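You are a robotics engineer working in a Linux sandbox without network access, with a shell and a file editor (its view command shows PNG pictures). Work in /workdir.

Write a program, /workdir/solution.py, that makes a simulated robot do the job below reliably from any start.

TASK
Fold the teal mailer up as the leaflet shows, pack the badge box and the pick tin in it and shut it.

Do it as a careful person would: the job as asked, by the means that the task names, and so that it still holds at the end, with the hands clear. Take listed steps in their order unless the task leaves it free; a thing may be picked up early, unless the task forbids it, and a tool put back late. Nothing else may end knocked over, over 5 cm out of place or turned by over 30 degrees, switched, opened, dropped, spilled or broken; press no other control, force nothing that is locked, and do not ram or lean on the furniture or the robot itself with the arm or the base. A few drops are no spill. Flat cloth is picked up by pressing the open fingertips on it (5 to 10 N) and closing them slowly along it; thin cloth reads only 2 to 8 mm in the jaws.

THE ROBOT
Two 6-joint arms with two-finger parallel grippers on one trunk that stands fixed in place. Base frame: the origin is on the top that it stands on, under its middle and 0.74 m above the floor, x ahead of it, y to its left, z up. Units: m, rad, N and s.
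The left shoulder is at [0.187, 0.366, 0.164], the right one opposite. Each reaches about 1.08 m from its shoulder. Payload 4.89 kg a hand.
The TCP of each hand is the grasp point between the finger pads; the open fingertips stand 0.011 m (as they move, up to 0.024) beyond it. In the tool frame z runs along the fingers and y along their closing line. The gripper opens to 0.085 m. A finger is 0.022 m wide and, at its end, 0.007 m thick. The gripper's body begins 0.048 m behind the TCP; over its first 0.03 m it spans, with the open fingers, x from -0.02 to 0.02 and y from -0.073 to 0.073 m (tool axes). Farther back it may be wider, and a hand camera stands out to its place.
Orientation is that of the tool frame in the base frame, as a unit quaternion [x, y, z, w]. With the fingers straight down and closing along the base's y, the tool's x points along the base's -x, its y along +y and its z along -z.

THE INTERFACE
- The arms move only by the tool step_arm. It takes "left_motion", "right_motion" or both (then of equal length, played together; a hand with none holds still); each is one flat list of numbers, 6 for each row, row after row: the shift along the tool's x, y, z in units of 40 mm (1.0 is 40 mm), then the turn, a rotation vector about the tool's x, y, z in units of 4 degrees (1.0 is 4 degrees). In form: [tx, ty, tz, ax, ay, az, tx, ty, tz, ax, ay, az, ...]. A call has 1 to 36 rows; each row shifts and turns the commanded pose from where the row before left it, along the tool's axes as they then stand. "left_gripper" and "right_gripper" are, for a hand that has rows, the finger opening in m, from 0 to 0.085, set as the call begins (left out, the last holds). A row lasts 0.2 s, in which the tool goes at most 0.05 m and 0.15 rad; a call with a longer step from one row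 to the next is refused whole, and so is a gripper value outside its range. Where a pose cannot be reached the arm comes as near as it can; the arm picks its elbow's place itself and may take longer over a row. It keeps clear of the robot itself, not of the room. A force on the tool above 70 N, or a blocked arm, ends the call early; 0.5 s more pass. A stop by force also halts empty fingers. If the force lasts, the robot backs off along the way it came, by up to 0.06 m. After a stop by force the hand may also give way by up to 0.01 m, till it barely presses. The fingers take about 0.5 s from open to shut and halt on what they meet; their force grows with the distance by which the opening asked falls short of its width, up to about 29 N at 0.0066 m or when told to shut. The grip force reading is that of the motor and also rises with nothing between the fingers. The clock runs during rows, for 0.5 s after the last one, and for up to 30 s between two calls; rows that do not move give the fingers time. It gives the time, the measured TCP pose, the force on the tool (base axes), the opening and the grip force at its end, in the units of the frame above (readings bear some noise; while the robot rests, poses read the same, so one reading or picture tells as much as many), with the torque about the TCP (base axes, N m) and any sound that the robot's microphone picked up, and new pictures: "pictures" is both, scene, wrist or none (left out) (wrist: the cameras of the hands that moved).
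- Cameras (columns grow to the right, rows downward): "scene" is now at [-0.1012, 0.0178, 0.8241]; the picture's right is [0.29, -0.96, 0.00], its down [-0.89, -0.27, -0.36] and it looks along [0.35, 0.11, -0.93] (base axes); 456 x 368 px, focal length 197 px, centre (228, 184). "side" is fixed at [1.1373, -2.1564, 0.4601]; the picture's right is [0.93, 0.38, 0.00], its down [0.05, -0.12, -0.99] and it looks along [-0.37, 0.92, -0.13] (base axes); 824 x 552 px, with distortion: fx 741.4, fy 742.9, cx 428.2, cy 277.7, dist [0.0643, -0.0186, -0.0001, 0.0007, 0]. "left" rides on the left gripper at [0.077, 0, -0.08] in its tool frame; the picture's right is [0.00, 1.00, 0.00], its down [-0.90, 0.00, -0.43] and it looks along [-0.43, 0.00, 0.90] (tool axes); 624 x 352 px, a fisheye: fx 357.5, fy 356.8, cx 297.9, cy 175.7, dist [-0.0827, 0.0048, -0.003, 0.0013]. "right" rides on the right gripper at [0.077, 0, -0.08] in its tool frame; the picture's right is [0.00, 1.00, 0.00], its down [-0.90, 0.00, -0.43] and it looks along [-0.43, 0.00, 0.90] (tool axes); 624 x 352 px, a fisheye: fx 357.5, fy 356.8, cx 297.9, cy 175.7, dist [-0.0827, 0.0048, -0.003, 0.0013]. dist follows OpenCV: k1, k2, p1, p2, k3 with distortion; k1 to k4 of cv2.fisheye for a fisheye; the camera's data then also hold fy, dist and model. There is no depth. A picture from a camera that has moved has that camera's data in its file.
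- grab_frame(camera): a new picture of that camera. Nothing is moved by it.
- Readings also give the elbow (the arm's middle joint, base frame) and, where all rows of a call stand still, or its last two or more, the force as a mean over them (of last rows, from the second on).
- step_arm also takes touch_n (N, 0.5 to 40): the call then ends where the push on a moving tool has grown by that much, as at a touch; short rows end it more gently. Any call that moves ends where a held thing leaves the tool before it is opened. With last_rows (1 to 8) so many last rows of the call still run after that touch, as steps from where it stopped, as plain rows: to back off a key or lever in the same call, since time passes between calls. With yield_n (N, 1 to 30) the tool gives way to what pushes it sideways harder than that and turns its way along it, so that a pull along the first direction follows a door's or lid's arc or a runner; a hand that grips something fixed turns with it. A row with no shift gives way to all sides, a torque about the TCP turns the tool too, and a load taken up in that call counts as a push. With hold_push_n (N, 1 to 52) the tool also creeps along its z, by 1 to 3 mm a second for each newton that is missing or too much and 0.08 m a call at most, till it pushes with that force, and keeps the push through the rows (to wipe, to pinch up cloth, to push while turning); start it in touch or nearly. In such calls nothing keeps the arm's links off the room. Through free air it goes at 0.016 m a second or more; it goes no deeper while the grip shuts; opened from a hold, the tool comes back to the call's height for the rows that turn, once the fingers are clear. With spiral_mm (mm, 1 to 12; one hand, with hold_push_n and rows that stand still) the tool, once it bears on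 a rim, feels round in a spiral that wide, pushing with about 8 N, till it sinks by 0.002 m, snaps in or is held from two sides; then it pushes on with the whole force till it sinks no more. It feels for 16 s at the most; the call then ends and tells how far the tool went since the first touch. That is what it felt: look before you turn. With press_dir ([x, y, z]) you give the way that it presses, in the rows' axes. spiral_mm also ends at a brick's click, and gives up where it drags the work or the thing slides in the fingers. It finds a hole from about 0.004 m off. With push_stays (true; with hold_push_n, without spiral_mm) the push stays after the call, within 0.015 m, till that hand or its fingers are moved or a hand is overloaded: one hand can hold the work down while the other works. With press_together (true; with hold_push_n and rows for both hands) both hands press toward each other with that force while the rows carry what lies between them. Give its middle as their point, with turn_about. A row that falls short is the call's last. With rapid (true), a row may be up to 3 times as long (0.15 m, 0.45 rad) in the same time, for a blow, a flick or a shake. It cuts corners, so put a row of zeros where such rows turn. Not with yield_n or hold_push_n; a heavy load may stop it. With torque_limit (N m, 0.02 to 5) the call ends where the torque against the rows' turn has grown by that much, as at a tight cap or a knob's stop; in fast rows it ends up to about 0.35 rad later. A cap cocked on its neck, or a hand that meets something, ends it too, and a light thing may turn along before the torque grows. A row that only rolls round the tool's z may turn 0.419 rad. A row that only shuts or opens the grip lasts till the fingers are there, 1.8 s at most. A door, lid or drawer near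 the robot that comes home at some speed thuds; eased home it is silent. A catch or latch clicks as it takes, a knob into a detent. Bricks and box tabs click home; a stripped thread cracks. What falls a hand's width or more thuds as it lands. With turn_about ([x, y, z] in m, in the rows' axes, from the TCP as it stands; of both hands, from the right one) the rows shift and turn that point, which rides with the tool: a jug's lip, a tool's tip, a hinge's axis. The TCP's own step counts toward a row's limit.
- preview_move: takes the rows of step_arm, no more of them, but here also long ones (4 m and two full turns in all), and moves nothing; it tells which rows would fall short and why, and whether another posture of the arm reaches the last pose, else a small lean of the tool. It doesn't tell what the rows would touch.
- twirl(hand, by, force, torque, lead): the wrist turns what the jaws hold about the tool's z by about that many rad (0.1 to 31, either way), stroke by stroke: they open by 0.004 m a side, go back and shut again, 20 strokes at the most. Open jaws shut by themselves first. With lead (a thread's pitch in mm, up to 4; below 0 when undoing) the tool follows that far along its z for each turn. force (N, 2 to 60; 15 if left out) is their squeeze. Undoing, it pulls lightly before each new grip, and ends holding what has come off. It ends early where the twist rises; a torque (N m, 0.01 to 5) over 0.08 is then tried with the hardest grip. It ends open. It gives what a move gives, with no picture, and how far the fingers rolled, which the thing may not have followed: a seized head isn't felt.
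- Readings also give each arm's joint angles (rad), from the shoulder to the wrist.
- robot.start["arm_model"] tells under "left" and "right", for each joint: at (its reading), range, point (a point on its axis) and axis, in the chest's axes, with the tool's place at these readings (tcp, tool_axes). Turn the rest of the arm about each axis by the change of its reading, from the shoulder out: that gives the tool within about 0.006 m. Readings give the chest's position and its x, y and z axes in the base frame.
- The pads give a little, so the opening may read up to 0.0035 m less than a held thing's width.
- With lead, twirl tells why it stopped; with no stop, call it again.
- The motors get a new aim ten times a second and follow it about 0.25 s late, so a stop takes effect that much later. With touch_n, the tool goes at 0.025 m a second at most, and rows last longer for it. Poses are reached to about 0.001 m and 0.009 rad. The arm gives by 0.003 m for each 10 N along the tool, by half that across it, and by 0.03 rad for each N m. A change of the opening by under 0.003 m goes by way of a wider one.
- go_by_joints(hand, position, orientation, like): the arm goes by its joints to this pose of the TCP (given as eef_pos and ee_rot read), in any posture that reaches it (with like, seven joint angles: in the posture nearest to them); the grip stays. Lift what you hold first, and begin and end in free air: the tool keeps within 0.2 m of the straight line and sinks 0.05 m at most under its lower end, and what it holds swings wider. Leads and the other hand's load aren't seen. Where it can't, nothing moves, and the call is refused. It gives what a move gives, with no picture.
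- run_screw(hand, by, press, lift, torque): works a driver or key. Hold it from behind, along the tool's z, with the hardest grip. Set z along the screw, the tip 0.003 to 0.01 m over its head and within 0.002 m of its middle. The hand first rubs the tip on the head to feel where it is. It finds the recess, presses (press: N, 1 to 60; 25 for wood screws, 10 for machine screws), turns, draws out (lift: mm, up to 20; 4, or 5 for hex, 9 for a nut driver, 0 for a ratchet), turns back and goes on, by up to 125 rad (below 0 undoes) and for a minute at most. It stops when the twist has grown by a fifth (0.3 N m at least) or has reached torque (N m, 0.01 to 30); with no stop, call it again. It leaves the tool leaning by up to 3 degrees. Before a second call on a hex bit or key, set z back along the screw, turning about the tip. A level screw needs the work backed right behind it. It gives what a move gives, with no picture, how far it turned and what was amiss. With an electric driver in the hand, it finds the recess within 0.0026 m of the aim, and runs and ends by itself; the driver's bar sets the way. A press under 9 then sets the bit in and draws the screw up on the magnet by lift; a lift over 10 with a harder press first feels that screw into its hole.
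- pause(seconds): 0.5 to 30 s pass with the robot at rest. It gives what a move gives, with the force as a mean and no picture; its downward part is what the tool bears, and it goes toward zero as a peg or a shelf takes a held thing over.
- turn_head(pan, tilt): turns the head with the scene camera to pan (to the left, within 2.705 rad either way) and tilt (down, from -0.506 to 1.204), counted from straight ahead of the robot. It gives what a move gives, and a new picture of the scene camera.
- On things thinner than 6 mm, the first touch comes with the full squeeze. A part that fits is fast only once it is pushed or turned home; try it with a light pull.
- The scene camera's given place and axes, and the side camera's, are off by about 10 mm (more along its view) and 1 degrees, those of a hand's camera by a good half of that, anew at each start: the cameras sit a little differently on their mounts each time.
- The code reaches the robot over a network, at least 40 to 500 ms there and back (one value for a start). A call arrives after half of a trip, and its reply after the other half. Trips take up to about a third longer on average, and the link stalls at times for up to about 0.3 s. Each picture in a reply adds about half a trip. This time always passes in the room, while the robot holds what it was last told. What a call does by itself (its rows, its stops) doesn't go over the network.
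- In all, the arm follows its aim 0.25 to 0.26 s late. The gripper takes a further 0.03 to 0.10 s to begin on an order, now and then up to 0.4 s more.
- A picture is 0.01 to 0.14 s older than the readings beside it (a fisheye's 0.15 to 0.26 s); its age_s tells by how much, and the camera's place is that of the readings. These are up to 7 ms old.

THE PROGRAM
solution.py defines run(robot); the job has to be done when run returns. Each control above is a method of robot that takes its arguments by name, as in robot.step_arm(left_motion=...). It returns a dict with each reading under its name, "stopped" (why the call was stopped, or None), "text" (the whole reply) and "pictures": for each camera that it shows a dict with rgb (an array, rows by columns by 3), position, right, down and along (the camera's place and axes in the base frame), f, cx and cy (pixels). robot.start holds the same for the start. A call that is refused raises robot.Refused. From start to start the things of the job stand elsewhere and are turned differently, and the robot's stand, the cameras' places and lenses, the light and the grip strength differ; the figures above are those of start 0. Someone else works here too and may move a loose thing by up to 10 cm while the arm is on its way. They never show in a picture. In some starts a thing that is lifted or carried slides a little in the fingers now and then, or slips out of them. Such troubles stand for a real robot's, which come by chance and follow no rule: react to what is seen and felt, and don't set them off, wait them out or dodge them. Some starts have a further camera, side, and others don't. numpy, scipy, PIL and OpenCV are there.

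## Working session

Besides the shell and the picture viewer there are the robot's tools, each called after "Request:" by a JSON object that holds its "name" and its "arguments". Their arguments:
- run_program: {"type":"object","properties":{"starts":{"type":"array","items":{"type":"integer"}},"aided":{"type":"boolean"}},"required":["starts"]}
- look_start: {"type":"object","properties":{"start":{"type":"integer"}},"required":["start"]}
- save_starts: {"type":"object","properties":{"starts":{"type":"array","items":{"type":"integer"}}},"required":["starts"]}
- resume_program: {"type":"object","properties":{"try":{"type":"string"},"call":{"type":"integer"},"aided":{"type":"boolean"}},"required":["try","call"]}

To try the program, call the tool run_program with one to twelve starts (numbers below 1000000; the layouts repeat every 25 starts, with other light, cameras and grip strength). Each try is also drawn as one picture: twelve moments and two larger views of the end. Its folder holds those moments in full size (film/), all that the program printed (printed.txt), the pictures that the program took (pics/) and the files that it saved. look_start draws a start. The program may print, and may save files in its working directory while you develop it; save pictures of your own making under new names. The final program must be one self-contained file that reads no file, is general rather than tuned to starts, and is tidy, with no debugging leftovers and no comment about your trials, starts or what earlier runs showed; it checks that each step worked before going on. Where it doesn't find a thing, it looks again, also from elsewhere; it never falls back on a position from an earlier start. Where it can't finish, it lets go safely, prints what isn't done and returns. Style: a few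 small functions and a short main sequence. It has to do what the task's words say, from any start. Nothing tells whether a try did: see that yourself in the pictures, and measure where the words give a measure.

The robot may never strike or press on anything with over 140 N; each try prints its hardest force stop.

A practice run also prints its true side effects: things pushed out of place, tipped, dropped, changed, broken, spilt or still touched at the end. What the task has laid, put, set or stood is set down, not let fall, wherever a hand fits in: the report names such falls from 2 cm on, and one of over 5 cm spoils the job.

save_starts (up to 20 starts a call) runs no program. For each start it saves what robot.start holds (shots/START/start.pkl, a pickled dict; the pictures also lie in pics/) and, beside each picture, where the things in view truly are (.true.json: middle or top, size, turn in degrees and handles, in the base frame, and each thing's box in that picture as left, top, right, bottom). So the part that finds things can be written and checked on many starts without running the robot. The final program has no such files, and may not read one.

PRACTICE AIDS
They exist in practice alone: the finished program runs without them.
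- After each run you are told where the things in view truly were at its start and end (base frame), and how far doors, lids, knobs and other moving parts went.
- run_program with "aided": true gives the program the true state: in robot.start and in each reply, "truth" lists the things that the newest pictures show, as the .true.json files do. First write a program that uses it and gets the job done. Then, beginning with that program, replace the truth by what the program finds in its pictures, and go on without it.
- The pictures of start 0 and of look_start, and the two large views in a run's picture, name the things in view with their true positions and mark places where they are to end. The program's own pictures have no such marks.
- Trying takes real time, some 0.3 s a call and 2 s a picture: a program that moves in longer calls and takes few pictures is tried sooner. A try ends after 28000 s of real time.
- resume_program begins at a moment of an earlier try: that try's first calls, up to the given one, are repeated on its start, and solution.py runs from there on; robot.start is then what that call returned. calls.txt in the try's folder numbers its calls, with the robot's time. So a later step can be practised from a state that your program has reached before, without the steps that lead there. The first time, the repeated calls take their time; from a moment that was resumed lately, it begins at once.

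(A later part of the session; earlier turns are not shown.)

```bash
cd /workdir && cat eyes.py plan.py
```

```text
CAMERA, GAZE = np.array([0.077, 0, -0.08]), unit([-0.32, 0, 0.95])


def viewpoint(target, azimuth, lean, distance):
    """The pose in which a hand's camera sees a point from a side, clear of the fingers."""
    side = heading(X, azimuth, Y)
    R = attitude(side, lean * side)
    return target - R @ (distance * GAZE + CAMERA), R


class View:
    """A hand camera's picture. fix corrects the camera's place (mm) and axes (degrees); links hide parts of it."""

    def __init__(self, picture, fix, links, radii):
        self.picture, self.fix = picture, fix
        self.rgb = cv2.GaussianBlur(picture["rgb"].astype(np.float32), (0, 0), 0.7)
        red, green, blue = cv2.split(self.rgb)
        self.greener = green - red
        self.teal = np.clip((green - red - np.maximum(0, blue - green)) / (green + 10), -0.2, 0.7)
        hidden, (eye, axes) = np.zeros(red.shape, np.uint8), self.camera()
        for (a, b), radius in zip(links, radii):
            line = np.linspace(a, b, int(np.linalg.norm(b - a) / radius * 3) + 2)
            for pixel, way in zip(self.project(line), line - eye):
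                if way @ axes[:, 2] > max(radius, 0.4 * np.linalg.norm(way)):
                    size = picture["f"] * (radius + 0.004) / np.linalg.norm(way)
                    cv2.circle(hidden, np.int32(pixel).tolist(), int(1.1 * size) + 2, 1, -1)
        self.open = np.float32(1 - hidden)

    def camera(self):
        axes = np.column_stack([self.picture[key] for key in ("right", "down", "along")])
        return self.picture["position"] + axes @ self.fix[:3] / 1000, axes @ turned(self.fix[3:], 1)

    def project(self, points):
        lens, (eye, axes) = self.picture, self.camera()
        q = (points - eye) @ axes
        off = np.hypot(q[..., :1], q[..., 1:2]) + 1e-12
        angle = np.minimum(np.arctan2(off, q[..., 2:]), 1.25)
        scale = angle * np.polyval([*lens["dist"][3::-1], 1], angle ** 2) / off
        return q[..., :2] * scale * [lens["f"], lens["fy"]] + [lens["cx"], lens["cy"]]

    def sees(self, pixels):
        return read(self.open, pixels) > 0.99


def read(image, pixels):
    """Values of an image at any array of pixel places."""
    channels = image[None] if image.ndim == 2 else np.moveaxis(image, -1, 0)
    values = [ndimage.map_coordinates(c, [pixels[..., 1], pixels[..., 0]], order=1) for c in channels]
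    return values[0] if image.ndim == 2 else np.stack(values, -1)


def chart():
    """A map of the flat blank with each panel's number, in half millimetres, and points along the panels' edges."""
    numbers, edges = np.full((1200, 1200), -1, np.int16), []
    for number, (*_, outline) in enumerate(PANELS.values()):
        corners = np.array(outline, np.float32)
        cv2.fillPoly(numbers, [np.int32(corners[:, ::-1] * 32 + 9600)], number, shift=4)
        for a, b in zip(corners, np.roll(corners, -1, 0)):
            count = int(np.linalg.norm(b - a) / 7 + 0.5)
            out = np.sign(cv2.contourArea(corners, True)) * unit([b[1] - a[1], a[0] - b[0]])
            edges += [(number, *(a + (b - a) * (i + 0.5) / count), *out) for i in range(count)]
    edges = np.array(edges)
    beyond = np.int32((edges[:, 1:3] + 0.9 * edges[:, 3:]) * 2 + 600.5)
    return numbers, np.int32(edges[:, 0]), edges[:, 1:3], edges[:, 3:], numbers[tuple(beyond.T)] < 0


NUMBERS, EDGE_PANEL, EDGE_POINT, EDGE_OUT, EDGE_CUT = chart()


class Shape:
    """The mailer as it lies and is folded, for comparing with pictures."""

    def __init__(self, frame, angles):
        self.frame, self.angles = frame, angles
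        R, t = (np.array(v) for v in zip(*placed(angles).values()))
        self.R, self.t = frame.R @ R, frame.point(t)

    def faces(self, eye):
        """The origins of those faces of the panels that are turned to the eye."""
        return self.t + 0.0015 * self.R[:, :, 2] * np.sign(dot(eye - self.t, self.R[:, :, 2]))[:, None]

    def edges(self, eye):
        return self.faces(eye)[EDGE_PANEL] + np.einsum("nij,nj->ni", self.R[EDGE_PANEL, :, :2], EDGE_POINT) / 1000

    def depths(self, eye, points):
        """How far from the eye the ray to each point meets each panel."""
        start = np.einsum("pi,pij->pj", eye - self.faces(eye), self.R)[:, None]
        rays = unit(points - eye) @ self.R
        far = -start[..., 2] / (rays[..., 2] + 1e-12)
        cell = np.int32(np.clip((start + far[..., None] * rays)[..., :2] * 2000 + 600.5, 0, 1199))
        return np.where((NUMBERS[cell[..., 0], cell[..., 1]] == np.arange(len(PANELS))[:, None]) & (far > 0), far, 9)

    def outline(self, view):
        """The edge points at which teal should end in a view: their numbers, pixels and outward directions,
        and for a bare cut edge in front of more card, how many pixels further out teal should be back."""
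        eye, R = view.camera()[0], self.R[EDGE_PANEL, :, :2]
        points, out = self.edges(eye), np.einsum("nij,nj->ni", R, EDGE_OUT)
        ray, far = unit(points - eye), np.linalg.norm(points - eye, axis=1)
        side = unit(np.cross(ray, np.einsum("nij,nj->ni", R, EDGE_OUT[:, ::-1] * [-1, 1])))
        pixel = far / view.picture["f"]
        side *= (pixel * np.sign(dot(side, out)))[:, None]
        within, beyond = self.depths(eye, points - 2.5 * side), self.depths(eye, points + 2 * side).min(0)
        cut, pixels = -0.003 * dot(ray, out) / pixel, view.project(points)
        cut_shows = EDGE_CUT & (cut > 1.5) & (beyond > far)
        shown = np.flatnonzero((within.argmin(0) == EDGE_PANEL) & (within.min(0) < 9)
                               & ((beyond == 9) | cut_shows) & view.sees(pixels))
        resumes = np.where(beyond < 9, cut + 2.5, -1.5)
        return shown, pixels[shown], unit(view.project(points + side) - pixels + 1e-9)[shown], resumes[shown]

    def matches(self, view, reach):
        """For each outline point, how many pixels further out teal really ends, and how clearly (0 to 1)."""
        shown, pixels, out, resumes = self.outline(view)
        steps = np.arange(-reach - 1.5, reach + 1.6, 0.5)
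        line = pixels[:, None] + steps[:, None] * out[:, None]
        teal, greener = read(view.teal, line), read(view.greener, line)
        drop = np.maximum(teal[:, :-6] - teal[:, 6:], 0) * (teal[:, :-6] > 0.2) * view.sees(line[:, 6:])
        drop *= read(view.teal, line[:, 3:-3] + (resumes[:, None] * out)[:, None]) > 0.2
        best = (drop * (1 - 0.5 * (steps[3:-3] / reach) ** 2)).argmax(1)
        weight = np.maximum(greener[:, :-6] - greener[:, 6:], 1e-3) ** 3 * (abs(np.arange(drop.shape[1]) - best[:, None]) <= 4)
        offset = weight @ steps[3:-3] / weight.sum(1)
        clear = np.clip((drop[np.arange(len(best)), best] - 0.12) / 0.18, 0, 1)
        return shown, pixels + offset[:, None] * out, out, clear

    def agreement(self, views, reach=1.5):
        """For each outline point in the views, whether teal ends there."""
        return np.concatenate([self.matches(view, reach)[3] for view in views])

    def score(self, views):
        return (self.agreement(views) - 0.5).sum()

    def shows_in(self, views, share, reach=1.5):
        agreement = self.agreement(views, reach)
        return len(agreement) > 30 and agreement.mean() > share

    def stays_in(self, views):
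        """Whether the views show the mailer where this shape has it."""
        new = self.refined(views, unsure(self.angles))
        corners = [(x, y, 0) for x in (-83, 83) for y in (-52, 52)]
        return new.shows_in(views, 0.45, 5) and np.abs(new.frame.point(corners) - self.frame.point(corners)).max() < 0.0055

    def refined(self, views, creases=(), fix=np.zeros(0), reaches=(12, 8, 5, 3, 3, 2)):
        """The nearest shape whose edges lie on those in the views; a camera's fix is adjusted in place."""
        def shape(x):
            fix[:] = x[3 + len(creases):]
            return Shape(Frame(x[0] / 1000, x[1] / 1000, x[2]), self.angles | dict(zip(creases, x[3:].tolist())))

        def misses(x):
            new = shape(x)
            return np.concatenate([dot(view.project(new.edges(view.camera()[0])[shown]) - goal, out)
                                   for view, (shown, goal, out, _) in zip(views, found)])

        x = np.r_[self.frame.origin[:2] * 1000, self.frame.yaw, [self.angles.get(name, 0) for name in creases], fix]
        prior = np.r_[x[:len(x) - len(fix)], 0 * fix]
        firm = np.r_[[30] * 3, [4] * len(creases), np.resize([3] * 3 + [0.3] * 3, len(fix))] ** -2.0
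        for reach in reaches:
            found = [shape(x).matches(view, reach) for view in views]
            clear, miss, step = np.concatenate([f[3] for f in found]), misses(x), 0 * x
            slope = np.column_stack([misses(x + d) - miss for d in np.eye(len(x)) * 0.02]) / 0.02
            for spread in np.linspace(reach / 2, max(reach / 4, 0.7), 5):
                weighted = slope.T * clear / (1 + ((miss + slope @ step) / spread) ** 2) ** 2
                step = -np.linalg.solve(weighted @ slope + np.diag(firm), weighted @ miss + firm * (x - prior))
            x = x + step
        return shape(x)

    def scanned(self, views, crease, values):
        shapes = (Shape(self.frame, self.angles | {crease: a}) for a in values)
        return max(shapes, key=lambda new: new.score(views) - 0.03 * abs(new.angles[crease] - self.angles[crease]))

    def evidence(self, views, panel):
        """How many points on a panel's edges the views bear out."""
        found = [self.matches(view, 1.5) for view in views]
        return sum(clear[EDGE_PANEL[shown] == list(PANELS).index(panel)].sum() for shown, _, _, clear in found)

    def sought(self, views, shifts, turns):
        """The shape moved to where it covers most teal, among so many shifts (m) and turns (degrees)."""
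        points, best = surface(self.angles)[::2], (-np.inf, None)
        middle = self.frame.point(points.mean(0) * [1, 1, 0])
        shifts = np.array(list(itertools.product(shifts, shifts, [0])))
        images = [cv2.GaussianBlur((np.float32(view.teal > 0.25) - 0.5) * view.open, (0, 0), 3) for view in views]
        for yaw in self.frame.yaw + turns:
            spun = Frame(0, 0, yaw).point(points)
            origins = middle - spun.mean(0) * [1, 1, 0] + shifts
            cover = sum(read(image, view.project(spun + origins[:, None])).sum(1) for view, image in zip(views, images))
            if cover.max() > best[0]:
                best = cover.max(), Frame(*origins[cover.argmax(), :2], yaw)
        return Shape(best[1], self.angles)

    def fitted(self, views, changed):
        """The shape that the views show, given one near it and the creases that may stand anywhere."""
        walls, fits = [name for name in ("front", "back") if name in unsure(self.angles) and name not in changed], []
        for shape in (self, self.refined(views)):
            for crease in (*walls, *changed):
                most = 184 - round(shape.angles["back"]) if crease == "lid" else 130
                shape = shape.scanned(views, crease, range(-11, most, 3))
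            fits.append(shape.refined(views, unsure(shape.angles, changed), reaches=(8, 5, 3, 3, 2)))
        return max(fits, key=lambda new: new.score(views))
def recipes():
    """For each step, the moves that can do it and the angles that it should leave the creases at."""
    either = lambda move: [partial(move, side=side) for side in (1, -1)]
    book = {"tuck": ([tuck_move], {"tuck": 42}),
            "back": (either(back_move), {"back": 87, "lid": 1, "tuck": 12, "back ear+": -11, "back ear-": -11}),
            "front": (either(front_move), {"front": 87, "front ear+": -11, "front ear-": -11}),
            "pack": ([partial(place_move, width=50, tilt=0, floor=3)], {}),
            "bend": (either(bend_move), {"tuck": 60}),
            "shut": (either(shut_move), {"lid": 92, "tuck": 87}),
            "reopen": (either(reopen_move), {"lid": 16}),
            "press": ([press_move], {"lid": 92, "tuck": 87})}
    for side in (1, -1):
        for wall in ("front", "back"):
            ear = f"{wall} ear{mark(side)}"
            book[ear] = [partial(ear_move, wall=wall, side=side)], {ear: 86}
        book["wall" + mark(side)] = [partial(wall_move, side=side)], square(side) | {"front": 85, "back": 85}
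        book["wing" + mark(side)] = [partial(wing_move, side=side)], {"wing" + mark(side): 97}
    return book


RECIPES = recipes()
FOOTING = [(x, y, 0) for x in (-75, 75) for y in (-45, 45)]
TILTS = (0, 20, -20, 35, -35, 50, -50)


def pending(angles, unpacked):
    """The steps that may come next, in the leaflet's order."""
    over = angles["back"] + angles["lid"]
    under = lambda least, *names: [name for name in names if angles[name] < least]
    ears = [f"{wall} ear{m}" for wall in ("back", "front") for m in "+-" if angles["outer" + m] < 40]
    return (under(28, "back") and under(25, "tuck") or under(58, "back") or under(58, "front") or under(74, *ears)
            or ["wall" + mark(side) for side in (1, -1) if not locked(angles, side)]
            or ["pack"] * bool(unpacked)
            or over < 155 and (["reopen"] * (angles["lid"] > 20) or under(88, "wing+", "wing-")
                               or ["bend"] * (angles["tuck"] < 42) or ["shut"])
            or ["press"] * (over < 176))


class Planner:
    """Finds where the mailer has to lie for the next steps, and how to get it there."""

    def __init__(self, arms, table, items, frame, angles):
        self.arms, self.table, self.items, self.frame, self.angles = arms, table, items, frame, angles
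        self.clutter, self.points, self.moves = table.clutter(items), surface(angles), {}
        taken = np.any([np.linalg.norm((GRID - arm.base)[..., :2], axis=-1) < 0.075 for arm in arms.values()], 0)
        taken[cells(self.clutter)] = True
        self.space = ndimage.distance_transform_edt(~taken) * CELL
        self.flat = angles["back"] < 28
        raised = surface(angles | {"back": 80} if self.flat else angles)
        self.high = raised[raised[:, 2] > 90]

    def support(self, frame, points):
        """How safely some points of the mailer lie within the table's rim."""
        return self.table.inset[cells(frame.point(points))].min() - 0.012

    def leeway(self, frame, lift=0.0):
        """Room around the mailer at a place; flat card passes under the head post unless it is to be lifted."""
        points = np.maximum(frame.point(self.points), [-9, -9, lift])
        post = clear_of(POST, POST_RADII, points[points[:, 2] > 0.008])
        high = frame.point(self.high[:None if lift or not self.flat else 0])
        swing = [np.linalg.norm(high - arm.base, axis=1).min(initial=1) - arm.offset - 0.075 for arm in self.arms.values()]
        return min(self.space[cells(points)].min() - 0.015, post + 0.005, self.support(frame, FOOTING) - 0.005, *swing)

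    def prospects(self, frame, need):
        """The steps that could follow one another with the mailer at a place, each with its move and room."""
        angles, done, tried = self.angles, {}, set()
        while self.leeway(frame, 0.06) >= need - 0.008:
            steps = [step for step in pending(angles, self.items and "pack" not in done) if step not in tried]
            if not steps or steps == ["pack"] and not any(self.picks(min(self.items), frame, need)):
                break
            makers, gives = RECIPES[steps[0]]
            key = steps[0], frozenset(done)
            self.moves[key] = self.moves.get(key) or [make(angles) for make in makers]
            tried.add(steps[0])
            for move in self.moves[key]:
                room = self.support(frame, move.rests)
                room = min(room, move.cast(self.arms, frame, self.clutter)[0]) if room > need else 0
                if room > need:
                    angles, done[steps[0]] = angles | gives, (move, room)
                    tried = {step for step in tried if not step.startswith("wall")}
                    break
        return {step: done[step] for step in done if step == "tuck" or angles["front"] >= 58 or not self.flat}

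    def trip(self, goal):
        """A move that takes the mailer to a place, or None."""
        turn, least = (goal.yaw - self.frame.yaw + 180) % 360 - 180, min(0, self.leeway(self.frame) - 0.002)
        for path in (between(self.frame, goal, by) for by in (turn, turn - 360 * np.sign(turn))):
            if min(self.leeway(place) for place in path) >= least:
                move = slide_move(self.frame, path) if self.flat else shift_move(self.frame, path, self.angles)
                if move.cast(self.arms, self.frame, self.clutter)[0] > 0.003:
                    return move
        return None

    def relocation(self, random):
        """A move that takes the mailer to where the work can go on furthest, and that place."""
        here, worth = np.r_[self.frame.origin[:2], self.frame.yaw], {}

        def weigh(place):
            steps, way = self.prospects(Frame(*place), 0.005), (place - here) / [0.1, 0.1, 60]
            if steps and np.linalg.norm(way) > 0.2:
                rooms = [min(room, 0.02) for _, room in steps.values()] + [min(self.leeway(Frame(*place), 0.06), 0.02)]
                worth[tuple(place)] = len(steps) + 15 * sum(rooms) - 0.3 * np.linalg.norm(way)

        for spread in (0.6, 1, 1.5, 2):
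            places = here + random.uniform(-1, 1, (6000, 3)) * np.minimum(spread * np.array([0.14, 0.14, 120]), 180)
            for place in itertools.islice((p for p in places if self.leeway(Frame(*p), 0.06) > 0), 160):
                weigh(place)
            for size in np.repeat([1, 0.6, 0.3], 20) if worth else []:
                best = sorted(worth, key=worth.get)[-3:]
                weigh(best[random.integers(len(best))] + size * random.normal(0, [0.025, 0.025, 10]))
            for place in sorted(worth, key=worth.get, reverse=True)[:60]:
                move = self.trip(Frame(*place))
                if move:
                    return move, Frame(*place)
                del worth[place]
        raise Stuck("there is no place for the mailer where the arms can work on it")

    def beside(self, name, frame):
        """Points on everything but one item, with the mailer at a place."""
        others = {other: place for other, place in self.items.items() if other != name}
        return np.vstack([self.table.clutter(others), frame.point(self.points)])

    def picks(self, name, frame, need):
        """The hands and grips that can pick an item up with the mailer at a place."""
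        (length, width, _), things = ITEMS[name], self.beside(name, frame)
        for (span, along), tilt, hand in itertools.product([(width, X)] + [(length, Y)] * (length < 78), TILTS, HANDS):
            key = span, tilt
            self.moves[key] = self.moves.get(key) or pick_move(span, tilt, along)
            if self.moves[key].cast(self.arms, self.items[name], things, [hand])[0] > need:
                yield hand, span, tilt, along

    def transfer(self, name, floor, random):
        """A hand and its moves to take an item into the box, or first to a spot from which that can be done."""
        place, width, things = self.items[name], ITEMS[name][1], self.beside(name, self.frame)
        room = lambda move, frame, hand: move.cast(self.arms, frame, things, [hand])[0]
        upright, into = pick_move(width, 0), place_move(self.angles, width, 0, floor)
        packers = [hand for hand in HANDS if into.cast(self.arms, self.frame, self.clutter, [hand])[0] > 0]
        for hand in packers:
            if room(upright, place, hand) > 0.003:
                return hand, upright, into, self.frame
        spots = GRID[(self.space > 0.08) & (self.table.inset > 0.08)]
        spots = [Frame(*p[:2], random.uniform(0, 180)) for p in random.choice(spots, 400)]
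        spots = [spot for spot in spots if np.linalg.norm(things - spot.origin, axis=1).min() > 0.09]
        spots.sort(key=lambda spot: np.linalg.norm(spot.origin - place.origin))
        for need in (0.012, 0.005, 0):
            for hand, span, tilt, along in self.picks(name, self.frame, need):
                put = place_move({}, span, tilt, 0)
                for spot in spots:
                    laid = Frame(*spot.origin[:2], spot.yaw + 90 * along[1])
                    if room(put, spot, hand) > 0.01 and any(room(upright, laid, packer) > 0.015 for packer in packers):
                        return hand, self.moves[span, tilt], put, spot
        raise Stuck(f"no hand can bring the {name} to the box")
```

```bash
cd /workdir && cat kin.py model.py table.py dev.py lab.py mock.py solution.py; cat tmp/e5.py
```

```text
import numpy as np
from scipy.spatial.transform import Rotation
UP = np.array([0.0, 0.0, 1.0])
def unit(v):
    v = np.asarray(v, float)
    return v / np.linalg.norm(v, axis=-1, keepdims=True)
def dot(a, b):
    return (a * b).sum(-1)
class Arm:
    def __init__(self, model, chest):
        p = np.array(model["point"]) + chest
        axis = np.array(model["axis"])
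        self.base = p[0]
        self.flip = np.array([1.0, axis[0][2], 1.0])
        across = unit(axis[1]) * self.flip[1]
        flat = lambda v: np.linalg.norm(v - across * (v @ across))
        self.upper, self.fore = flat(p[3] - p[1]), flat(p[4] - p[3])
        self.offset = (p[5] - p[0]) @ across
        self.link = (p[6] - p[5]) @ unit(axis[5]) * -self.flip[1]
        self.tool = (model["tcp"] + chest - p[5]) @ np.array(model["tool_axes"])[2]
        self.range = np.array(model["range"])[[0, 1, 3, 4, 5, 6]]
        self.widest_pan = np.abs(self.range[0]).min()
    def joints(self, p, R):
        x, z = R[..., 0] * self.flip, R[..., 2] * self.flip
        w = (p - self.base) * self.flip - self.tool * z
        with np.errstate(invalid="ignore"):
            pan = np.arctan2(w[..., 1], w[..., 0]) - np.arcsin(self.offset / np.hypot(w[..., 0], w[..., 1]))
            f = np.stack([np.cos(pan), np.sin(pan), 0 * pan], -1)
            n = np.cross(UP, f)
            u = unit(np.cross(z, n))
            a, b = dot(w - self.link * u, f), (w - self.link * u)[..., 2]
            elbow = np.arccos((a * a + b * b - self.upper ** 2 - self.fore ** 2) / (2 * self.upper * self.fore))
        lift = np.arctan2(a, b) - np.arctan2(self.fore * np.sin(elbow), self.upper + self.fore * np.cos(elbow))
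        pitch = np.arctan2(-u[..., 2], dot(u, f))
        roll = np.arctan2(-dot(x, np.cross(z, u)), -dot(x, u))
        return np.stack([pan, lift, elbow, lift + elbow - pitch, np.arccos(dot(z, n)), roll], -1)
    def chain(self, q):
        c = lambda a: np.cos(a)[..., None]
        s = lambda a: np.sin(a)[..., None]
        pan, lift, elbow, wrist, swing, roll = np.moveaxis(q, -1, 0)
        f = np.stack([np.cos(pan), np.sin(pan), 0 * pan], -1)
        n = np.cross(UP, f)
        pitch = lift + elbow - wrist
        u = f * c(pitch) - UP * s(pitch)
        z = -(f * s(pitch) + UP * c(pitch)) * s(swing) + n * c(swing)
        x = -u * c(roll) - np.cross(z, u) * s(roll)
        e = self.upper * (f * s(lift) + UP * c(lift))
        w1 = e + self.fore * (f * s(lift + elbow) + UP * c(lift + elbow))
        w2 = w1 + self.offset * n
        w3 = w2 + self.link * u
        pts = np.stack([0 * n, self.offset * n, e + self.offset * n, e, w1, w2, w3, w3 + self.tool * z], -2)
        x, z = x * self.flip, z * self.flip
        return self.base + pts * self.flip, np.stack([x, np.cross(z, x), z], -1)
def mirrored(half):
    return half + [(-x, y) for x, y in reversed(half)]


def arc(x, y, radius, first, last):
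    return [(x + radius * np.cos(a), y + radius * np.sin(a)) for a in np.radians(np.linspace(first, last, 5))]


def blank():
    """The flat mailer in mm. For each panel: its parent, a point of its crease, its direction, its outline."""
    panels = {
        "base": (None, None, None, mirrored([(83, -52.5), (83, 52.5)])),
        "front": ("base", (0, -52.5), (0, -1), mirrored(arc(0, -111, 11, 90, 0) + [(80.5, -111), (80.5, -52.5)])),
        "back": ("base", (0, 52.5), (0, 1), mirrored([(80.5, 52.5), (80.5, 111.5)])),
        "lid": ("back", (0, 111.5), (0, 1), mirrored([(72.5, 111.5), (72.5, 213.5)])),
        "tuck": ("lid", (0, 213.5), (0, 1), mirrored([(67.5, 213.5)] + arc(47.5, 246, 20, 0, 90))),
    }
    ear = [(79.5, 55.5), (124, 55.5), (128, 59.5), (128, 92.5), (103, 107), (79.5, 108.5)]
    tab = [(206.5, 17.5), (209.5, 19), (209.5, 36), (206.5, 37.5), (206.5, 46.5)]
    sides = {
        "front ear": ("front", 79.5, [(x, -y) for x, y in ear]),
        "back ear": ("back", 79.5, ear),
        "wing": ("lid", 72.4, [(72.4, 114), (84.4, 116.5), (99.4, 126.5), (112.4, 141.5), (122, 157.5),
                               (122, 189.5), (72.4, 205.5)]),
        "outer": ("base", 83, [(83, -53.5), (142.5, -53.5), (142.5, 53.5), (83, 53.5)]),
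        "top": ("outer", 142.5, [(142.5, -53.5), (149, -53.5), (149, 53.5), (142.5, 53.5)]),
        "inner": ("top", 149, [(149, -50)] + [(x, -y) for x, y in tab[::-1]] + tab + [(149, 50)]),
    }
    for side, mark in ((1, "+"), (-1, "-")):
        for name, (parent, x, outline) in sides.items():
            parent += mark if parent in sides else ""
            panels[name + mark] = (parent, (side * x, 0), (side, 0), [(side * a, b) for a, b in outline])
    return panels


PANELS = blank()
CREASES = [name for name in PANELS if name != "base"]


def turned(axis, degrees):
    return cv2.Rodrigues(np.multiply(axis, np.radians(degrees)))[0]


def placed(angles):
    """For each panel, the rotation and shift that take its flat mid-plane to its folded place (mm)."""
    out = {"base": (np.eye(3), 1.5 * UP)}
    for name in CREASES:
        parent, point, (dx, dy), _ = PANELS[name]
        R, t = out[parent]
        fold, point = turned((dy, -dx, 0), angles.get(name, 0.0)), np.array([*point, 0.0])
        out[name] = R @ fold, t + R @ (point - fold @ point)
    return out


class Frame:
    """Where something lies on the table; its own points are in mm."""

    def __init__(self, x, y, yaw):
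        self.origin, self.yaw = np.array([x, y, 0.0]), yaw
        self.R = turned(UP, yaw)

    def point(self, p):
        return self.origin + np.asarray(p, float) @ self.R.T / 1000

    def local(self, p):
        return (p - self.origin) @ self.R * 1000


def surface(angles, names=PANELS):
    """Points spread over panels of the folded mailer (mm)."""
    points, places = [], placed(angles)
    for name in names:
        R, t = places[name]
        outline = np.array(PANELS[name][3], np.float32)
        low, high = outline.min(0), outline.max(0)
        grid = itertools.product(*(np.linspace(a, b, int((b - a) / 22) + 2) for a, b in zip(low, high)))
        flat = [p for p in grid if cv2.pointPolygonTest(outline, p, True) > -4]
        points.append(np.array(flat) @ R[:, :2].T + t)
    return np.vstack(points)
CELL, CORNER = 0.01, np.array([-0.4, -1.0, 0])
GRID = CORNER + CELL * np.moveaxis(np.mgrid[:140, :200, :1], 0, -1)[:, :, 0]
WOOD = (0.18, 0.31)
ITEMS = {"badge box": (92, 50, 17), "pick tin": (75, 46, 16)}


def tint(rgb):
    """Colour without brightness: how much redder than green, and greener than blue."""
    return -np.diff(np.log(rgb + 8), axis=-1)


def cells(points):
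    index = np.int32(np.clip((points - CORNER) / CELL + 0.5, 0, np.array([*GRID.shape[:2], 1]) - 1))
    return index[..., 0], index[..., 1]


def votes(views, images, points):
    """For each point, the sum of what the views show there."""
    return sum(read(image, view.project(points)) for view, image in zip(views, images))


def table_masks(views):
    """For the views of one camera, where they show bare wood, and where paper (1) or something else (-1)."""
    tints = [tint(view.rgb) for view in views]
    stand = GRID[(abs(GRID - [0.1, 0, 0]) < [0.13, 0.5, 1]).all(-1)]
    near = np.vstack([read(t, view.project(stand)) for view, t in zip(views, tints)])
    wood, bare, paper = np.median(np.vstack([WOOD, near[(abs(near - WOOD) < 0.12).all(-1)]]), 0), [], []
    for view, off in zip(views, tints - wood):
        bare.append(view.open * (abs(off) < [0.08, 0.12]).all(-1))
        pale = ((off < [-0.04, -0.13]) & (off > [-0.3, -0.45])).all(-1) & (view.rgb[..., 1] > 40)
        pale = cv2.morphologyEx(np.uint8(pale), cv2.MORPH_OPEN, np.ones((5, 5)))
        pale = cv2.morphologyEx(pale, cv2.MORPH_CLOSE, np.ones((35, 35)))
        drawn = cv2.blur(np.float32(pale & (view.teal > 0.04)) * view.open, (71, 71)) > 0.04
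        worth = np.select([bare[-1] > 0, drawn & (view.rgb[..., 1] > 40), pale > 0], [-1, 1, 0.1], -0.7)
        paper.append(cv2.GaussianBlur(view.open * worth, (0, 0), 2))
    return bare, paper


def tent(along, across):
    """Points on the leaflet, which stands like a tent (mm)."""
    x, y = np.mgrid[-210:210:along * 1j, -1:1:across * 1j].reshape(2, -1)
    return np.column_stack([x, np.interp(y, (-1, 0, 1), (-88, 40, 96)), 265 * (1 - abs(y))])


def leaflet_in(views, paper, centres):
    """Where the leaflet covers most paper in the views, given places where it may stand; or None."""
    small, points = [image[::4, ::4] for image in paper], tent(7, 7)

    def cover(place):
        outlines = [cv2.convexHull(np.int32(view.project(Frame(*place).point(points)) * 4)) for view in views]
        return sum(image[cv2.fillConvexPoly(np.zeros(image.shape, np.uint8), outline, 1, shift=4) > 0].sum()
                   for image, outline in zip(small, outlines))

    def climbed(place):
        for size in (1, 1, 1, 1, 0.5, 0.5, 0.5, 0.25, 0.25, 0.12):
            for step in np.diag([0.02, 0.02, 8]) * size:
                place = max((place, place + step, place - step), key=cover)
        return place

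    if not len(centres):
        return None
    fits = lambda yaw: votes(views, paper, Frame(0, 0, yaw).point(points * 0.93) + centres[:, None]).sum(1)
    starts = sorted((np.r_[centres[fits(yaw).argmax(), :2], yaw] for yaw in range(0, 360, 15)), key=cover)
    best = max(map(climbed, starts[-4:]), key=cover)
    return Frame(*best) if cover(best) > 400 else None


class Table:
    """The table top as both hands' views show it: its extent, the leaflet, and what else covers it."""

    def __init__(self, left, right):
        views, (bare, paper) = left + right, (a + b for a, b in zip(table_masks(left), table_masks(right)))
        wood = ndimage.binary_opening(votes(views, bare, GRID) > 0.5, iterations=2)
        card = votes(views, [view.open * (view.teal > 0.2) for view in views], GRID) > 0.1
        labels, _ = ndimage.label(ndimage.binary_closing(wood | card, iterations=2))
        corners = cv2.findNonZero(np.uint8(wood & (labels == np.bincount(labels[wood]).argmax())))
        top = cv2.fillConvexPoly(np.zeros(wood.shape, np.uint8), cv2.convexHull(corners), 1) > 0
        self.inset = ndimage.distance_transform_edt(top) * CELL
        likely = top & (votes(views, paper, GRID + 0.13 * UP) > 0.1)
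        self.leaflet = leaflet_in(views, paper, GRID[::3, ::3][likely[::3, ::3]])
        self.tall = self.leaflet.point(tent(13, 15)) if self.leaflet else np.zeros((0, 3))
        seen = votes(views, [view.open for view in views], GRID) > 0.9
        self.covered = ndimage.binary_opening((self.inset > 0.025) & seen & ~wood & ~card, iterations=2)
        teal = ndimage.uniform_filter(top * votes(views, [view.open * (view.teal > 0.25) for view in views], GRID), 25)
        self.tealest = GRID[np.unravel_index(teal.argmax(), teal.shape)]

    def forget(self, places):
        """Count the table as bare around some places."""
        for place in places:
            self.covered &= np.linalg.norm(GRID - place.origin, axis=-1) > 0.08

    def clutter(self, items):
        """Points on everything but the mailer, given where the items now lie."""
        points = [self.tall, GRID[::2, ::2][self.covered[::2, ::2]] + 0.03 * UP]
        for name, frame in items.items():
            length, width, height = ITEMS[name]
            points.append(frame.point(np.mgrid[-0.5:0.5:5j, -0.5:0.5:3j, 1:2].reshape(3, -1).T * [length, width, height]))
        return np.vstack(points)


def item_in(view, name, table, centre, radius, floor=0):
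    """Where an item lies, within a radius of a point, on something so many mm high; None unless it shows whole."""
    length, width, height = ITEMS[name]
    step, count = radius / 150, 150
    offsets = np.moveaxis(np.mgrid[-count:count + 1, -count:count + 1, :1], 0, -1)[:, :, 0]
    points = centre * [1, 1, 0] + offsets * step + UP * (floor + 0.7 * height) / 1000
    pixels = view.project(points)
    red, yellow = np.moveaxis(tint(read(view.rgb, pixels)), -1, 0)
    colour = (yellow > 0.65) & (red < 0.4) if name == "badge box" else (red > 0.62) & (yellow > -0.12)
    colour = ndimage.binary_closing(colour & (table.inset[cells(points)] > 0), iterations=int(0.005 / step) + 1)
    labels, _ = ndimage.label(colour)
    for number in 1 + np.flatnonzero(np.bincount(labels.ravel())[1:] * step ** 2 > 0.4e-6 * length * width):
        (row, column), size, angle = cv2.minAreaRect(np.float32(np.argwhere(labels == number)))
        extra = np.sort(size)[::-1] * step * 1000 - [length, width]
        if (extra > -8).all() and (extra < 22).all() and view.sees(pixels[labels == number]).mean() > 0.7:
            return Frame(*centre[:2] + (np.array([row, column]) - count) * step, angle + 90 * (size[0] < size[1]))
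    return None
exec(open('/workdir/lab.py').read())
import os,re,glob,traceback
TN={'front wall':'front','back wall':'back','lid':'lid','tuck flap':'tuck'}
for _w,_m in(('left','-'),('right','+')):
    for _a,_b in(('front ear','front ear'),('back ear','back ear'),('outer wall','outer'),('wall top','top'),('inner wall','inner'),('lid wing','wing')): TN[f'{_w} {_a}']=_b+_m
SH={n:{'front':'F','back':'B','front ear':'eF','back ear':'eB','outer':'o','top':'t','inner':'i','wing':'w'}.get(n.rstrip('+-'),n.rstrip('+-'))+n[len(n.rstrip('+-')):] for n in CREASES}
def angles(T):
    A={TN[t['name'][12:]]:t['now'] for t in T if 'moves' in t and t['name'][12:] in TN}; l=thing(T,'teal mailer lid'); f='back' not in A and l and fit_truth(T)
    if f: p=f.local(np.array(l['pivot'])); A['back']=float(np.degrees(np.arctan2(p[2]-1.5,p[1]-52.5)))
    return A
def thing(T,n): return next((t for t in T if t['name']==n),None)
def fit_truth(T):
    A=[];B=[];ys=[]; PIV={'front':(0,-52.5),'back':(0,52.5),'outer-':(-83,0),'outer+':(83,0)}
    for t in {t['name']:t for t in T}.values():
        n=TN.get(t['name'][12:]) if 'moves' in t else None
        if t['name']=='teal mailer': A.append((0,0));B.append(t['centre'][:2]); ys.append((t['yaw'],0.7))
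        elif n in PIV: A.append(PIV[n]);B.append(t['pivot'][:2])
        if n in('outer+','outer-'): ys.append((np.degrees(np.arctan2(t['axis'][1],t['axis'][0]))+(90 if n=='outer+' else -90),1.5))
    if not ys: return None
    A=np.array(A)/1000;B=np.array(B); a=A-A.mean(0); q=B-B.mean(0)
    if len(A)>2: ys.append((np.degrees(np.arctan2((a[:,0]*q[:,1]-a[:,1]*q[:,0]).sum(),(a*q).sum())),1.))
    yaw=np.degrees(np.angle(sum(w*np.exp(1j*np.radians(y)) for y,w in ys)))
    return Frame(*(B.mean(0)-turned(UP,yaw)[:2,:2]@A.mean(0)),yaw)
def ang(A): return ' '.join(f'{SH[k]}={A[k]:.0f}' for k in CREASES if abs(A.get(k,0))>2.5 and A[k]!=90)+''.join(f' L{mark(s)}' for s in(1,-1) if A.get('top'+mark(s))==90)
def errs(sh,T,tol=3):
    f=fit_truth(T); A=angles(T)
    if f is None: return ''
    return 'err'+fv(np.r_[f.local(sh.frame.origin)[:2],(sh.frame.yaw-f.yaw+180)%360-180],1)+''.join(f' {SH[k]}{sh.angles[k]:.0f}/{v:.0f}' for k,v in A.items() if abs(v-sh.angles[k])>(tol if k in loose(sh.angles) else 12))
def pack_shape(s): return s and (xyy(s.frame),dict(s.angles))
< truncated lines 279-280 >
...L): return [View(dict(v['pic'],rgb=cv2.imdecode(v['png'],1)),v['fix'],v['links'],v['radii']) for v in L]
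_View=View
class View(_View):
    def __init__(s,picture,fix,links,radii): _View.__init__(s,picture,fix,links,radii); s.args=links,radii
class Spy:
    def __init__(s,r,n=0): s.r=r; s.n=n; s.truth=[]; s.log=open('log.txt','a',buffering=1); s.start=r.start; s.Refused=r.Refused; s.t=0
    def __getattr__(s,name):
        f=getattr(s.r,name)
        def g(**k):
            s.n+=1; r=f(**k); s.truth=r.get('truth') or []; s.t=r.get('time_s',s.t)
            m=re.search('heard:.*',r['text'])
            if m: print('   ',m.group(0)[:80],file=s.log); re.search('thud|crack',m.group(0)) and print('SOUND',m.group(0)[:60])
            if r.get('stopped') and 'as was asked' not in r['stopped']: print('    stopped:',r['stopped'][:150],file=s.log)
            return r
        return g
class D(Job):
    TRUTH=False; STOP=None; k=0; prev={}; line=''
    def say(s,*a): print(*a,file=s.robot.log)
    def note(s,*a): s.line+=' '+' '.join(map(str,a)); s.say(*a)
    def flush(s): print(s.line.strip(),flush=True); s.line=''
    def view(s,hand):
        v=Job.view(s,hand); v.truth=s.robot.truth; v.hand=hand; s.recent.append(v); return v
    def dump(s,tag,views=None,**k):
        views=s.recent if views is None else views; s.k+=1
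        pickle.dump(dict(views=[dict(pic={a:b for a,b in v.picture.items() if a!='rgb'},png=cv2.imencode('.png',v.picture['rgb'])[1],fix=v.fix.copy(),links=v.args[0],radii=v.args[1],hand=v.hand) for v in views],truth=sum((v.truth for v in views),[]),shape=pack_shape(s.shape),**k),open(f'v{s.robot.n:04d}_{s.k:02d}{tag}.pkl','wb')); s.recent=[]
    def survey(s):
        try: Job.survey(s)
        finally:
            T=sum((v.truth for v in s.recent),[]); n=len(s.recent); s.dump('survey')
            if s.table: s.note('survey',n,ff(s.shape.frame),errs(s.shape,T),'leaflet',s.table.leaflet and ff(s.table.leaflet),*[k[:5]+ff(f) for k,f in s.items.items()],'pan',*[fv(np.degrees(a.range[0])) for a in s.arms.values()])
    def calibrate(s):
        try: Job.calibrate(s)
        finally:
            V=s.recent[-8:]; s.note('| cal',len(s.recent),errs(s.shape,sum((v.truth for v in V),[])),fv([100*s.shape.agreement([v]).mean() for v in V])); s.say(fv(s.fix,2)); s.dump('calib'); s.flush()
    def measure(s,views,guesses,changed):
        t=time.process_time(); ok=Job.measure(s,views,guesses,changed); T=sum((v.truth for v in views),[])
        s.note('->' if ok else 'NOFIT',f'{100*s.shape.agreement(views).mean():.0f}%',fv([s.shape.evidence(views,c) for c in changed]),errs(s.shape,T)); s.say(f'  fit {time.process_time()-t:.1f}s true',ang(angles(T)))
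        s.dump('look',views[-2:],earlier=len(views)-2,guesses=[pack_shape(g) for g in guesses],changed=list(changed))
        if s.TRUTH and fit_truth(T):
            A=s.shape.angles|{k:float(v)+1e-3 for k,v in angles(T).items()}
            for d in(1,-1):
                if s.tabs[d]>=2 and A['outer'+mark(d)]>80: A|=square(d)
            s.shape=Shape(fit_truth(T),A); return True
        return ok
    def steady(s,views):
        ok=Job.steady(s,views); T=sum((v.truth for v in views),[]); s.dump('hover',views,ok=ok)
        if not ok: s.note('MOVED?',errs(s.shape,T))
        return ok or s.TRUTH
    def perform(s,move):
        c=move.cast(s.arms,s.shape.frame,s.table.clutter(s.items)); s.plan=c[2] or []
        s.note(c[1] and c[1][0]+f'{c[0]*1000:.0f}'); s.say('  plan',c[2] and move.plans.index(c[2]),move.holds and c[3] and (fv(c[3][0]),fv(c[3][1][:,0],1),fv(-c[3][1][:2,2],2))); Job.perform(s,move)
    def play(s,h,st,frame):
        try: Job.play(s,h,st,frame)
        finally:
            r=s.last; T=s.robot.truth; A=angles(T); ch={k:v for k,v in A.items() if abs(v-s.prev.get(k,0))>1.9}; s.prev=s.prev|ch; p,R=s.pose(h); m=thing(T,'teal mailer')
            mv=np.r_[s.shape.frame.local(np.array(m['centre']))[:2],(m['yaw']-s.shape.frame.yaw+180)%360-180,m['tilt']] if m else np.zeros(4)
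            s.say(' ',s.robot.n,s.plan.index(st) if st in s.plan else '-',h[0]+'!'*bool(r.get('stopped')),fv(frame.local(p+R[:,2]*reach(r[h+'_finger_gap']))),f"g{r[h+'_finger_gap']*1000:.0f}",'F'+fv(frame.R.T@s.force(h)),' '.join(f'{SH[k]}={v:.0f}' for k,v in sorted(ch.items())),'M'+fv(mv) if abs(mv).max()>1.5 else '')
    def recover(s,why):
        s.note(f'[{str(why)[:110]}]')
        import contextlib
        with contextlib.redirect_stdout(None): Job.recover(s,why)
    def carry(s,name,hand,pick,put,goal):
        s.plan=[]; s.note(name[:5],hand[0],ff(s.items[name]),'to','box' if goal is s.shape.frame else ff(goal)); Job.carry(s,name,hand,pick,put,goal)
    def pack(s,planner):
        s.recent=[]; views=s.recent
        try: Job.pack(s,planner)
        finally:
            s.dump('pack',views); s.note('packed',len(s.packed),*[n[:5]+fv(np.r_[s.shape.frame.local(np.array(t['centre'])),(t['yaw']-s.shape.frame.yaw+90)%180-90,t.get('tilt',0)]) for n in ITEMS if (t:=thing(sum((v.truth for v in views[::-1]),[]),n))])
    def save(s):
        t=dict(s.table.__dict__); t['leaflet']=None
        pickle.dump(dict(table=t,fix=s.fix,shape=pack_shape(s.shape),items={k:xyy(f) for k,f in s.items.items()},range={h:a.range for h,a in s.arms.items()},model=s.model,**{k:getattr(s,k) for k in KEEP}),open(f'state{s.robot.n:04d}.pkl','wb'))
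    def load(s,d):
        s.table=Table.__new__(Table); s.table.__dict__.update(d['table']); s.fix[:]=d['fix']; s.shape=unpack_shape(d['shape']); s.items={k:Frame(*v) for k,v in d['items'].items()}
        for h,a in s.arms.items(): a.range=d['range'][h]
        for k in KEEP: k in d and setattr(s,k,d[k])
    def advance(s):
        s.save(); n=s.robot.n; s.say('=== call',n); t=time.process_time(); s.recent=[]; step='?'
        if s.STOP and s.STOP(s): raise SystemExit
        try: step=Job.advance(s); return step
        finally: s.line=f"{n} {SH.get(step,step)}"+s.line+(' '+ff(s.shape.frame) if step=='slide' else ' '+ang({k:s.shape.angles[k] for k in RECIPES[step][1]}) if step in RECIPES else ''); s.say(f'  now {ff(s.shape.frame)} {ang(s.shape.angles)} t={s.robot.t:.0f} cpu={time.process_time()-t:.0f}'); s.flush()
KEEP=('packed','tabs','gap','aim','last','clicks','done','setbacks')
def dev_run(robot,resume=None,**opts):
    t0=time.time(); d=None; n=0
    if resume: n=resume[1]; d=pickle.load(open(glob.glob(f'/workdir/runs/{resume[0]}/state{n:04d}.pkl')[0],'rb'))
    spy=Spy(robot,n)
    if d: spy.start=d['last']|{'arm_model':d['model']}
    j=D(spy); j.model=spy.start['arm_model']; j.recent=[]; j.__dict__.update(opts)
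    if d: j.load(d); j.survey=j.calibrate=lambda:None
    try: j.run()
    except SystemExit: pass
    except Exception: j.flush(); print(traceback.format_exc()[-900:])
    j.line and j.flush(); print('real',round(time.time()-t0),'sim',round(spy.t),'calls',spy.n)
import itertools, cv2, time, pickle
from scipy import ndimage
from functools import partial
from contextlib import suppress
for _f in('kin','rig','model','moves','eyes','table','plan','job'): exec(compile(open(f'/workdir/{_f}.py').read(),_f+'.py','exec'))
np.set_printoptions(precision=3,suppress=True,linewidth=200)
_st=pickle.load(open('/workdir/shots/4/start.pkl','rb'))
ARMS={h:Arm(_st['arm_model'][h],np.array(_st['chest position'])) for h in HANDS}
FLAT=dict.fromkeys(CREASES,0)
def fv(v,k=0): return '('+' '.join(f'{x:.{k}f}' for x in v)+')'
def xyy(f): return (*f.origin[:2],f.yaw)
def ff(f): return f'({f.origin[0]:.3f} {f.origin[1]:.3f} {(f.yaw+180)%360-180:.0f})'
def why(move,frame,plans=None):
    for h in HANDS:
        for i,(p,R,gap) in enumerate(move.keys):
            if plans and i not in plans: continue
            A=ARMS[h]; q=A.joints(frame.point(p*1000),frame.R@R); L=capsules(A,q,gap); card=move.standing
            lim=np.minimum(q-A.range[:,0],A.range[:,1]-q); low=(L[...,2].min(-1)-LINK_RADII)[:,BULKY].min(-1); cd=clear_of(L[:,3:8],LINK_RADII[3:8],frame.point(card[card[:,2]>70]))
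            print(h,i,'nan',np.isnan(q).any(1).sum(),'lim',np.degrees(np.nanmin(lim,0)).round(),'jump',np.degrees(np.nanmax(abs(np.diff(q,axis=0)))).round(),'post %.0f own %.0f low %.0f@%d card %.0f'%(1000*np.nanmin(apart(L[:,2:],LINK_RADII[2:],POST,POST_RADII)),1000*np.nanmin(apart(L[:,6:],LINK_RADII[6:],L[:,:3],LINK_RADII[:3])),1000*np.nanmin(low),np.nanargmin(low),1000*np.nanmin(cd)))
EARS=FLAT|{'front':75,'back':75,'lid':3,'tuck':12}|{w+' ear'+m:86 for w in('front','back') for m in'+-'}
def pairs(move,frame,top=3):
    out=[]
    for h in HANDS:
        o=ARMS[opposite(h)]; p,R=move.holds.tcp; qo=o.joints(frame.point(p*1000),frame.R@R); Lo=capsules(o,qo,0); fo=freedom(o,qo,Lo)
        for i,(p,R,gap) in enumerate(move.keys):
            A=ARMS[h]; q=A.joints(frame.point(p*1000),frame.R@R); L=capsules(A,q,gap)
            if freedom(A,q,L).min()<0: continue
            for j in np.flatnonzero(fo>0):
                d=apart(L[:,2:],LINK_RADII[2:],Lo[j,2:],LINK_RADII[2:]); k=d.argmin()
                c=min(((apart(L[k,a:a+1],LINK_RADII[a:a+1],Lo[j,b:b+1],LINK_RADII[b:b+1]),a,b) for a in range(2,13) for b in range(2,13)))
                out.append((round(1000*d.min()),h,i,'key',k,fv(p[k]*1000),'caps',c[1:],'hold',fv(move.holds.poses[j][0]),fv(move.holds.poses[j][1][:,0],1),fv(-move.holds.poses[j][1][:2,2],2),round(1000*fo[j])))
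    for o in sorted(out,reverse=True)[:top]: print(*o)
# kinematic stand-in for the robot and perfect eyes, to test planning offline:  python mock.py 0 1 2 ...
exec(open('/workdir/lab.py').read())
import copy,sys,traceback,contextlib
LAY=pickle.load(open('/workdir/tmp/layouts.pkl','rb'))
class Mock:
    class Refused(Exception): pass
    def __init__(s,n=4):
        s.start=pickle.load(open(f'/workdir/shots/{n}/start.pkl','rb')); s.r=dict(s.start); s.t=0
    def pause(s,seconds): s.t+=seconds; return s.r
    def step_arm(s,**k):
        r=dict(s.r); r['stopped']=None; r['text']='heard: click, click' if k.get('hold_push_n')==35 else ''
        for h in HANDS:
            if h+'_motion' not in k: continue
            p=np.array(r[h+'_eef_pos']); R=Rotation.from_quat(r[h+'_ee_rot']).as_matrix()
            rows=np.reshape(k[h+'_motion'],(-1,6))
            for row in rows: p=p+R@row[:3]*0.04; R=R@Rotation.from_rotvec(row[3:]*np.radians(4)).as_matrix()
            r[h+'_eef_pos']=p; r[h+'_ee_rot']=Rotation.from_matrix(R).as_quat(); r[h+'_finger_gap']=k[h+'_gripper']; r[h+'_force']=[0,0,0]
            s.t+=0.2*len(rows)+0.6
        if k.get('touch_n')==3: r['stopped']='touch'
        s.r=r; return r
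EDGE=[.37,.39,.47,.32,.49,.36,.41,.36,.49,.32,.31,.74,.35,.39,.43,.37,.39,.33,.75,0,0,.44,.41,.36,.33]
def fake_table(n):
    t=Table.__new__(Table); L={11:(.55,-.146,-96),18:(.563,-.179,-83)}.get(n,(EDGE[n]-0.68,0,90))
    t.inset=np.maximum(0,np.min([GRID[...,0]-EDGE[n]+0.8,EDGE[n]-0.01-GRID[...,0],0.6-abs(GRID[...,1]-L[1])],0))
    if n in(19,20): t.inset,L=pickle.load(open(f'/workdir/tmp/table{n}.pkl','rb'))
    t.leaflet=Frame(*L); t.tall=t.leaflet.point(tent(13,15)); t.covered=np.zeros(GRID.shape[:2],bool); return t
def item_in(view,name,table,centre,radius,floor=0): return view.items.get(name)
Shape.stays_in=lambda s,v:True; Shape.evidence=lambda s,v,n:99
class J(Job):
    def survey(s):
        T=LAY[s.n][1]; s.table=fake_table(s.n); fr=lambda t:Frame(*t['centre'][:2],t['yaw'])
        s.shape=Shape(fr(T['teal mailer']),dict(FLAT)); s.items={k:fr(T[k]) for k in ITEMS}; s.fence(s.table.tall)
    def calibrate(s):
        for azimuth, lean in ((45, -15), (135, 10), (90, -15), (0, 10))*s.looks:
            s.watch_from((azimuth, azimuth + 180),s.shape.frame.point((0, 50, 0)) + 0.08 * heading(X, azimuth + 6 * lean, Y), lean, 0.45)
    def view(s,h): return s
    def watch(s,*a): return Job.watch(s,*a) if s.looks else [s]
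    def arrange(s,goals):
        t=time.process_time()
        try: Job.arrange(s,goals)
        except Stuck: s.log.append('@'+traceback.extract_stack()[-3].name); c=copy.copy(s); c.__dict__={k:v for k,v in s.__dict__.items() if not callable(v)}; pickle.dump((c,goals),open(f'/workdir/tmp/stuck{s.n}.pkl','wb')); raise
        t=time.process_time()-t
        if t>5: s.log.append(f'[route {t:.0f}s]')
    def measure(s,views,guesses,changed):
        g=guesses[-1]; d=s.random.normal(0,1,3)*([0.004,0.004,1] if g.frame is not guesses[0].frame else [0.002,0.002,0.7]); A=dict(g.angles)
        if any('ear' in c for c in changed): A[changed[0].split()[0]]=75
        if A['lid']==16: A['lid']=3
        if A['lid']==92 and 'shut' not in s.done: A|={'lid':36,'tuck':68}
        s.shape=Shape(Frame(*(np.array(xyy(g.frame))+d)),A); return True
    def holds(s,h): return True
    def carry(s,name,hand,pick,put,goal):
        Job.carry(s,name,hand,pick,put,goal); s.items[name]=goal if abs(pick.plans[0][0].poses[0][1][1,0])<0.1 else Frame(*goal.origin[:2],goal.yaw+90); s.log.append(f'{name[:5]}:{hand[0]}'+('' if goal is s.shape.frame else ff(goal)))
    def recover(s,why):
        s.log.append(f'[STUCK {why}]')
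        if sum('STUCK' in l for l in s.log)>1: raise Stuck('twice')
        with contextlib.redirect_stdout(None): Job.recover(s,'')
    def perform(s,move):
        c=move.cast(s.arms,s.shape.frame,s.table.clutter(s.items)); s.log.append(f'{c[1][0]}{c[0]*1000:.0f}'); Job.perform(s,move)
def one(n,looks=1,seed=0):
    j=J(Mock(n)); j.n=n; j.log=[]; j.looks=looks; j.random=np.random.default_rng(seed); t0=time.process_time(); done=j.done
    try:
        j.survey(); j.log.append(ff(j.shape.frame)); j.calibrate()
        while pending(j.shape.angles,j.items) and len(done)<30:
            t=time.process_time(); done.append(j.advance()); t=time.process_time()-t
            j.log.append((done[-1].replace('front ear','eF').replace('back ear','eB') if done[-1]!='slide' else 'SLIDE'+ff(j.shape.frame))+(f'<{t:.0f}s>' if t>12 else '')+',')
        end='OK' if len(done)<30 else 'LOOP'
    except Stuck as e: end=f'FAIL {e} pending {pending(j.shape.angles,j.items)}'
    except Exception: end=traceback.format_exc()[-600:]
    print(n,end,f'slides {done.count("slide")} robot {j.robot.t:.0f} cpu {time.process_time()-t0:.0f} |',' '.join(j.log),flush=True); return j
if __name__=='__main__' and len(sys.argv)>1:
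    for n in sys.argv[2:]: one(int(n),int(sys.argv[1]))
import os
os.environ.update(OMP_NUM_THREADS='1',OPENBLAS_NUM_THREADS='1')
exec(open('/workdir/dev.py').read())
def run(robot): dev_run(robot)
exec(open('/workdir/dev.py').read())
for f in ('v0578_45look','v0583_46look','v0588_47look'):
    d=pickle.load(open(f'/workdir/runs/076_start4/{f}.pkl','rb')); V=unpack_views(d['views']); G=[unpack_shape(g) for g in d['guesses']]
    G=[Shape(g.frame,g.angles|square(1)|square(-1)) for g in G]
    r=max((g.fitted(V,['lid','tuck']) for g in G),key=lambda s:s.score(V))
    print(f,ang(r.angles),errs(r,d['truth']),'%.0f%%'%(100*r.agreement(V).mean()),r.evidence(V,'lid'))
    print('   ',[(a,round(Shape(r.frame,r.angles|{'lid':a}).score(V))) for a in range(60,97,4)])
```

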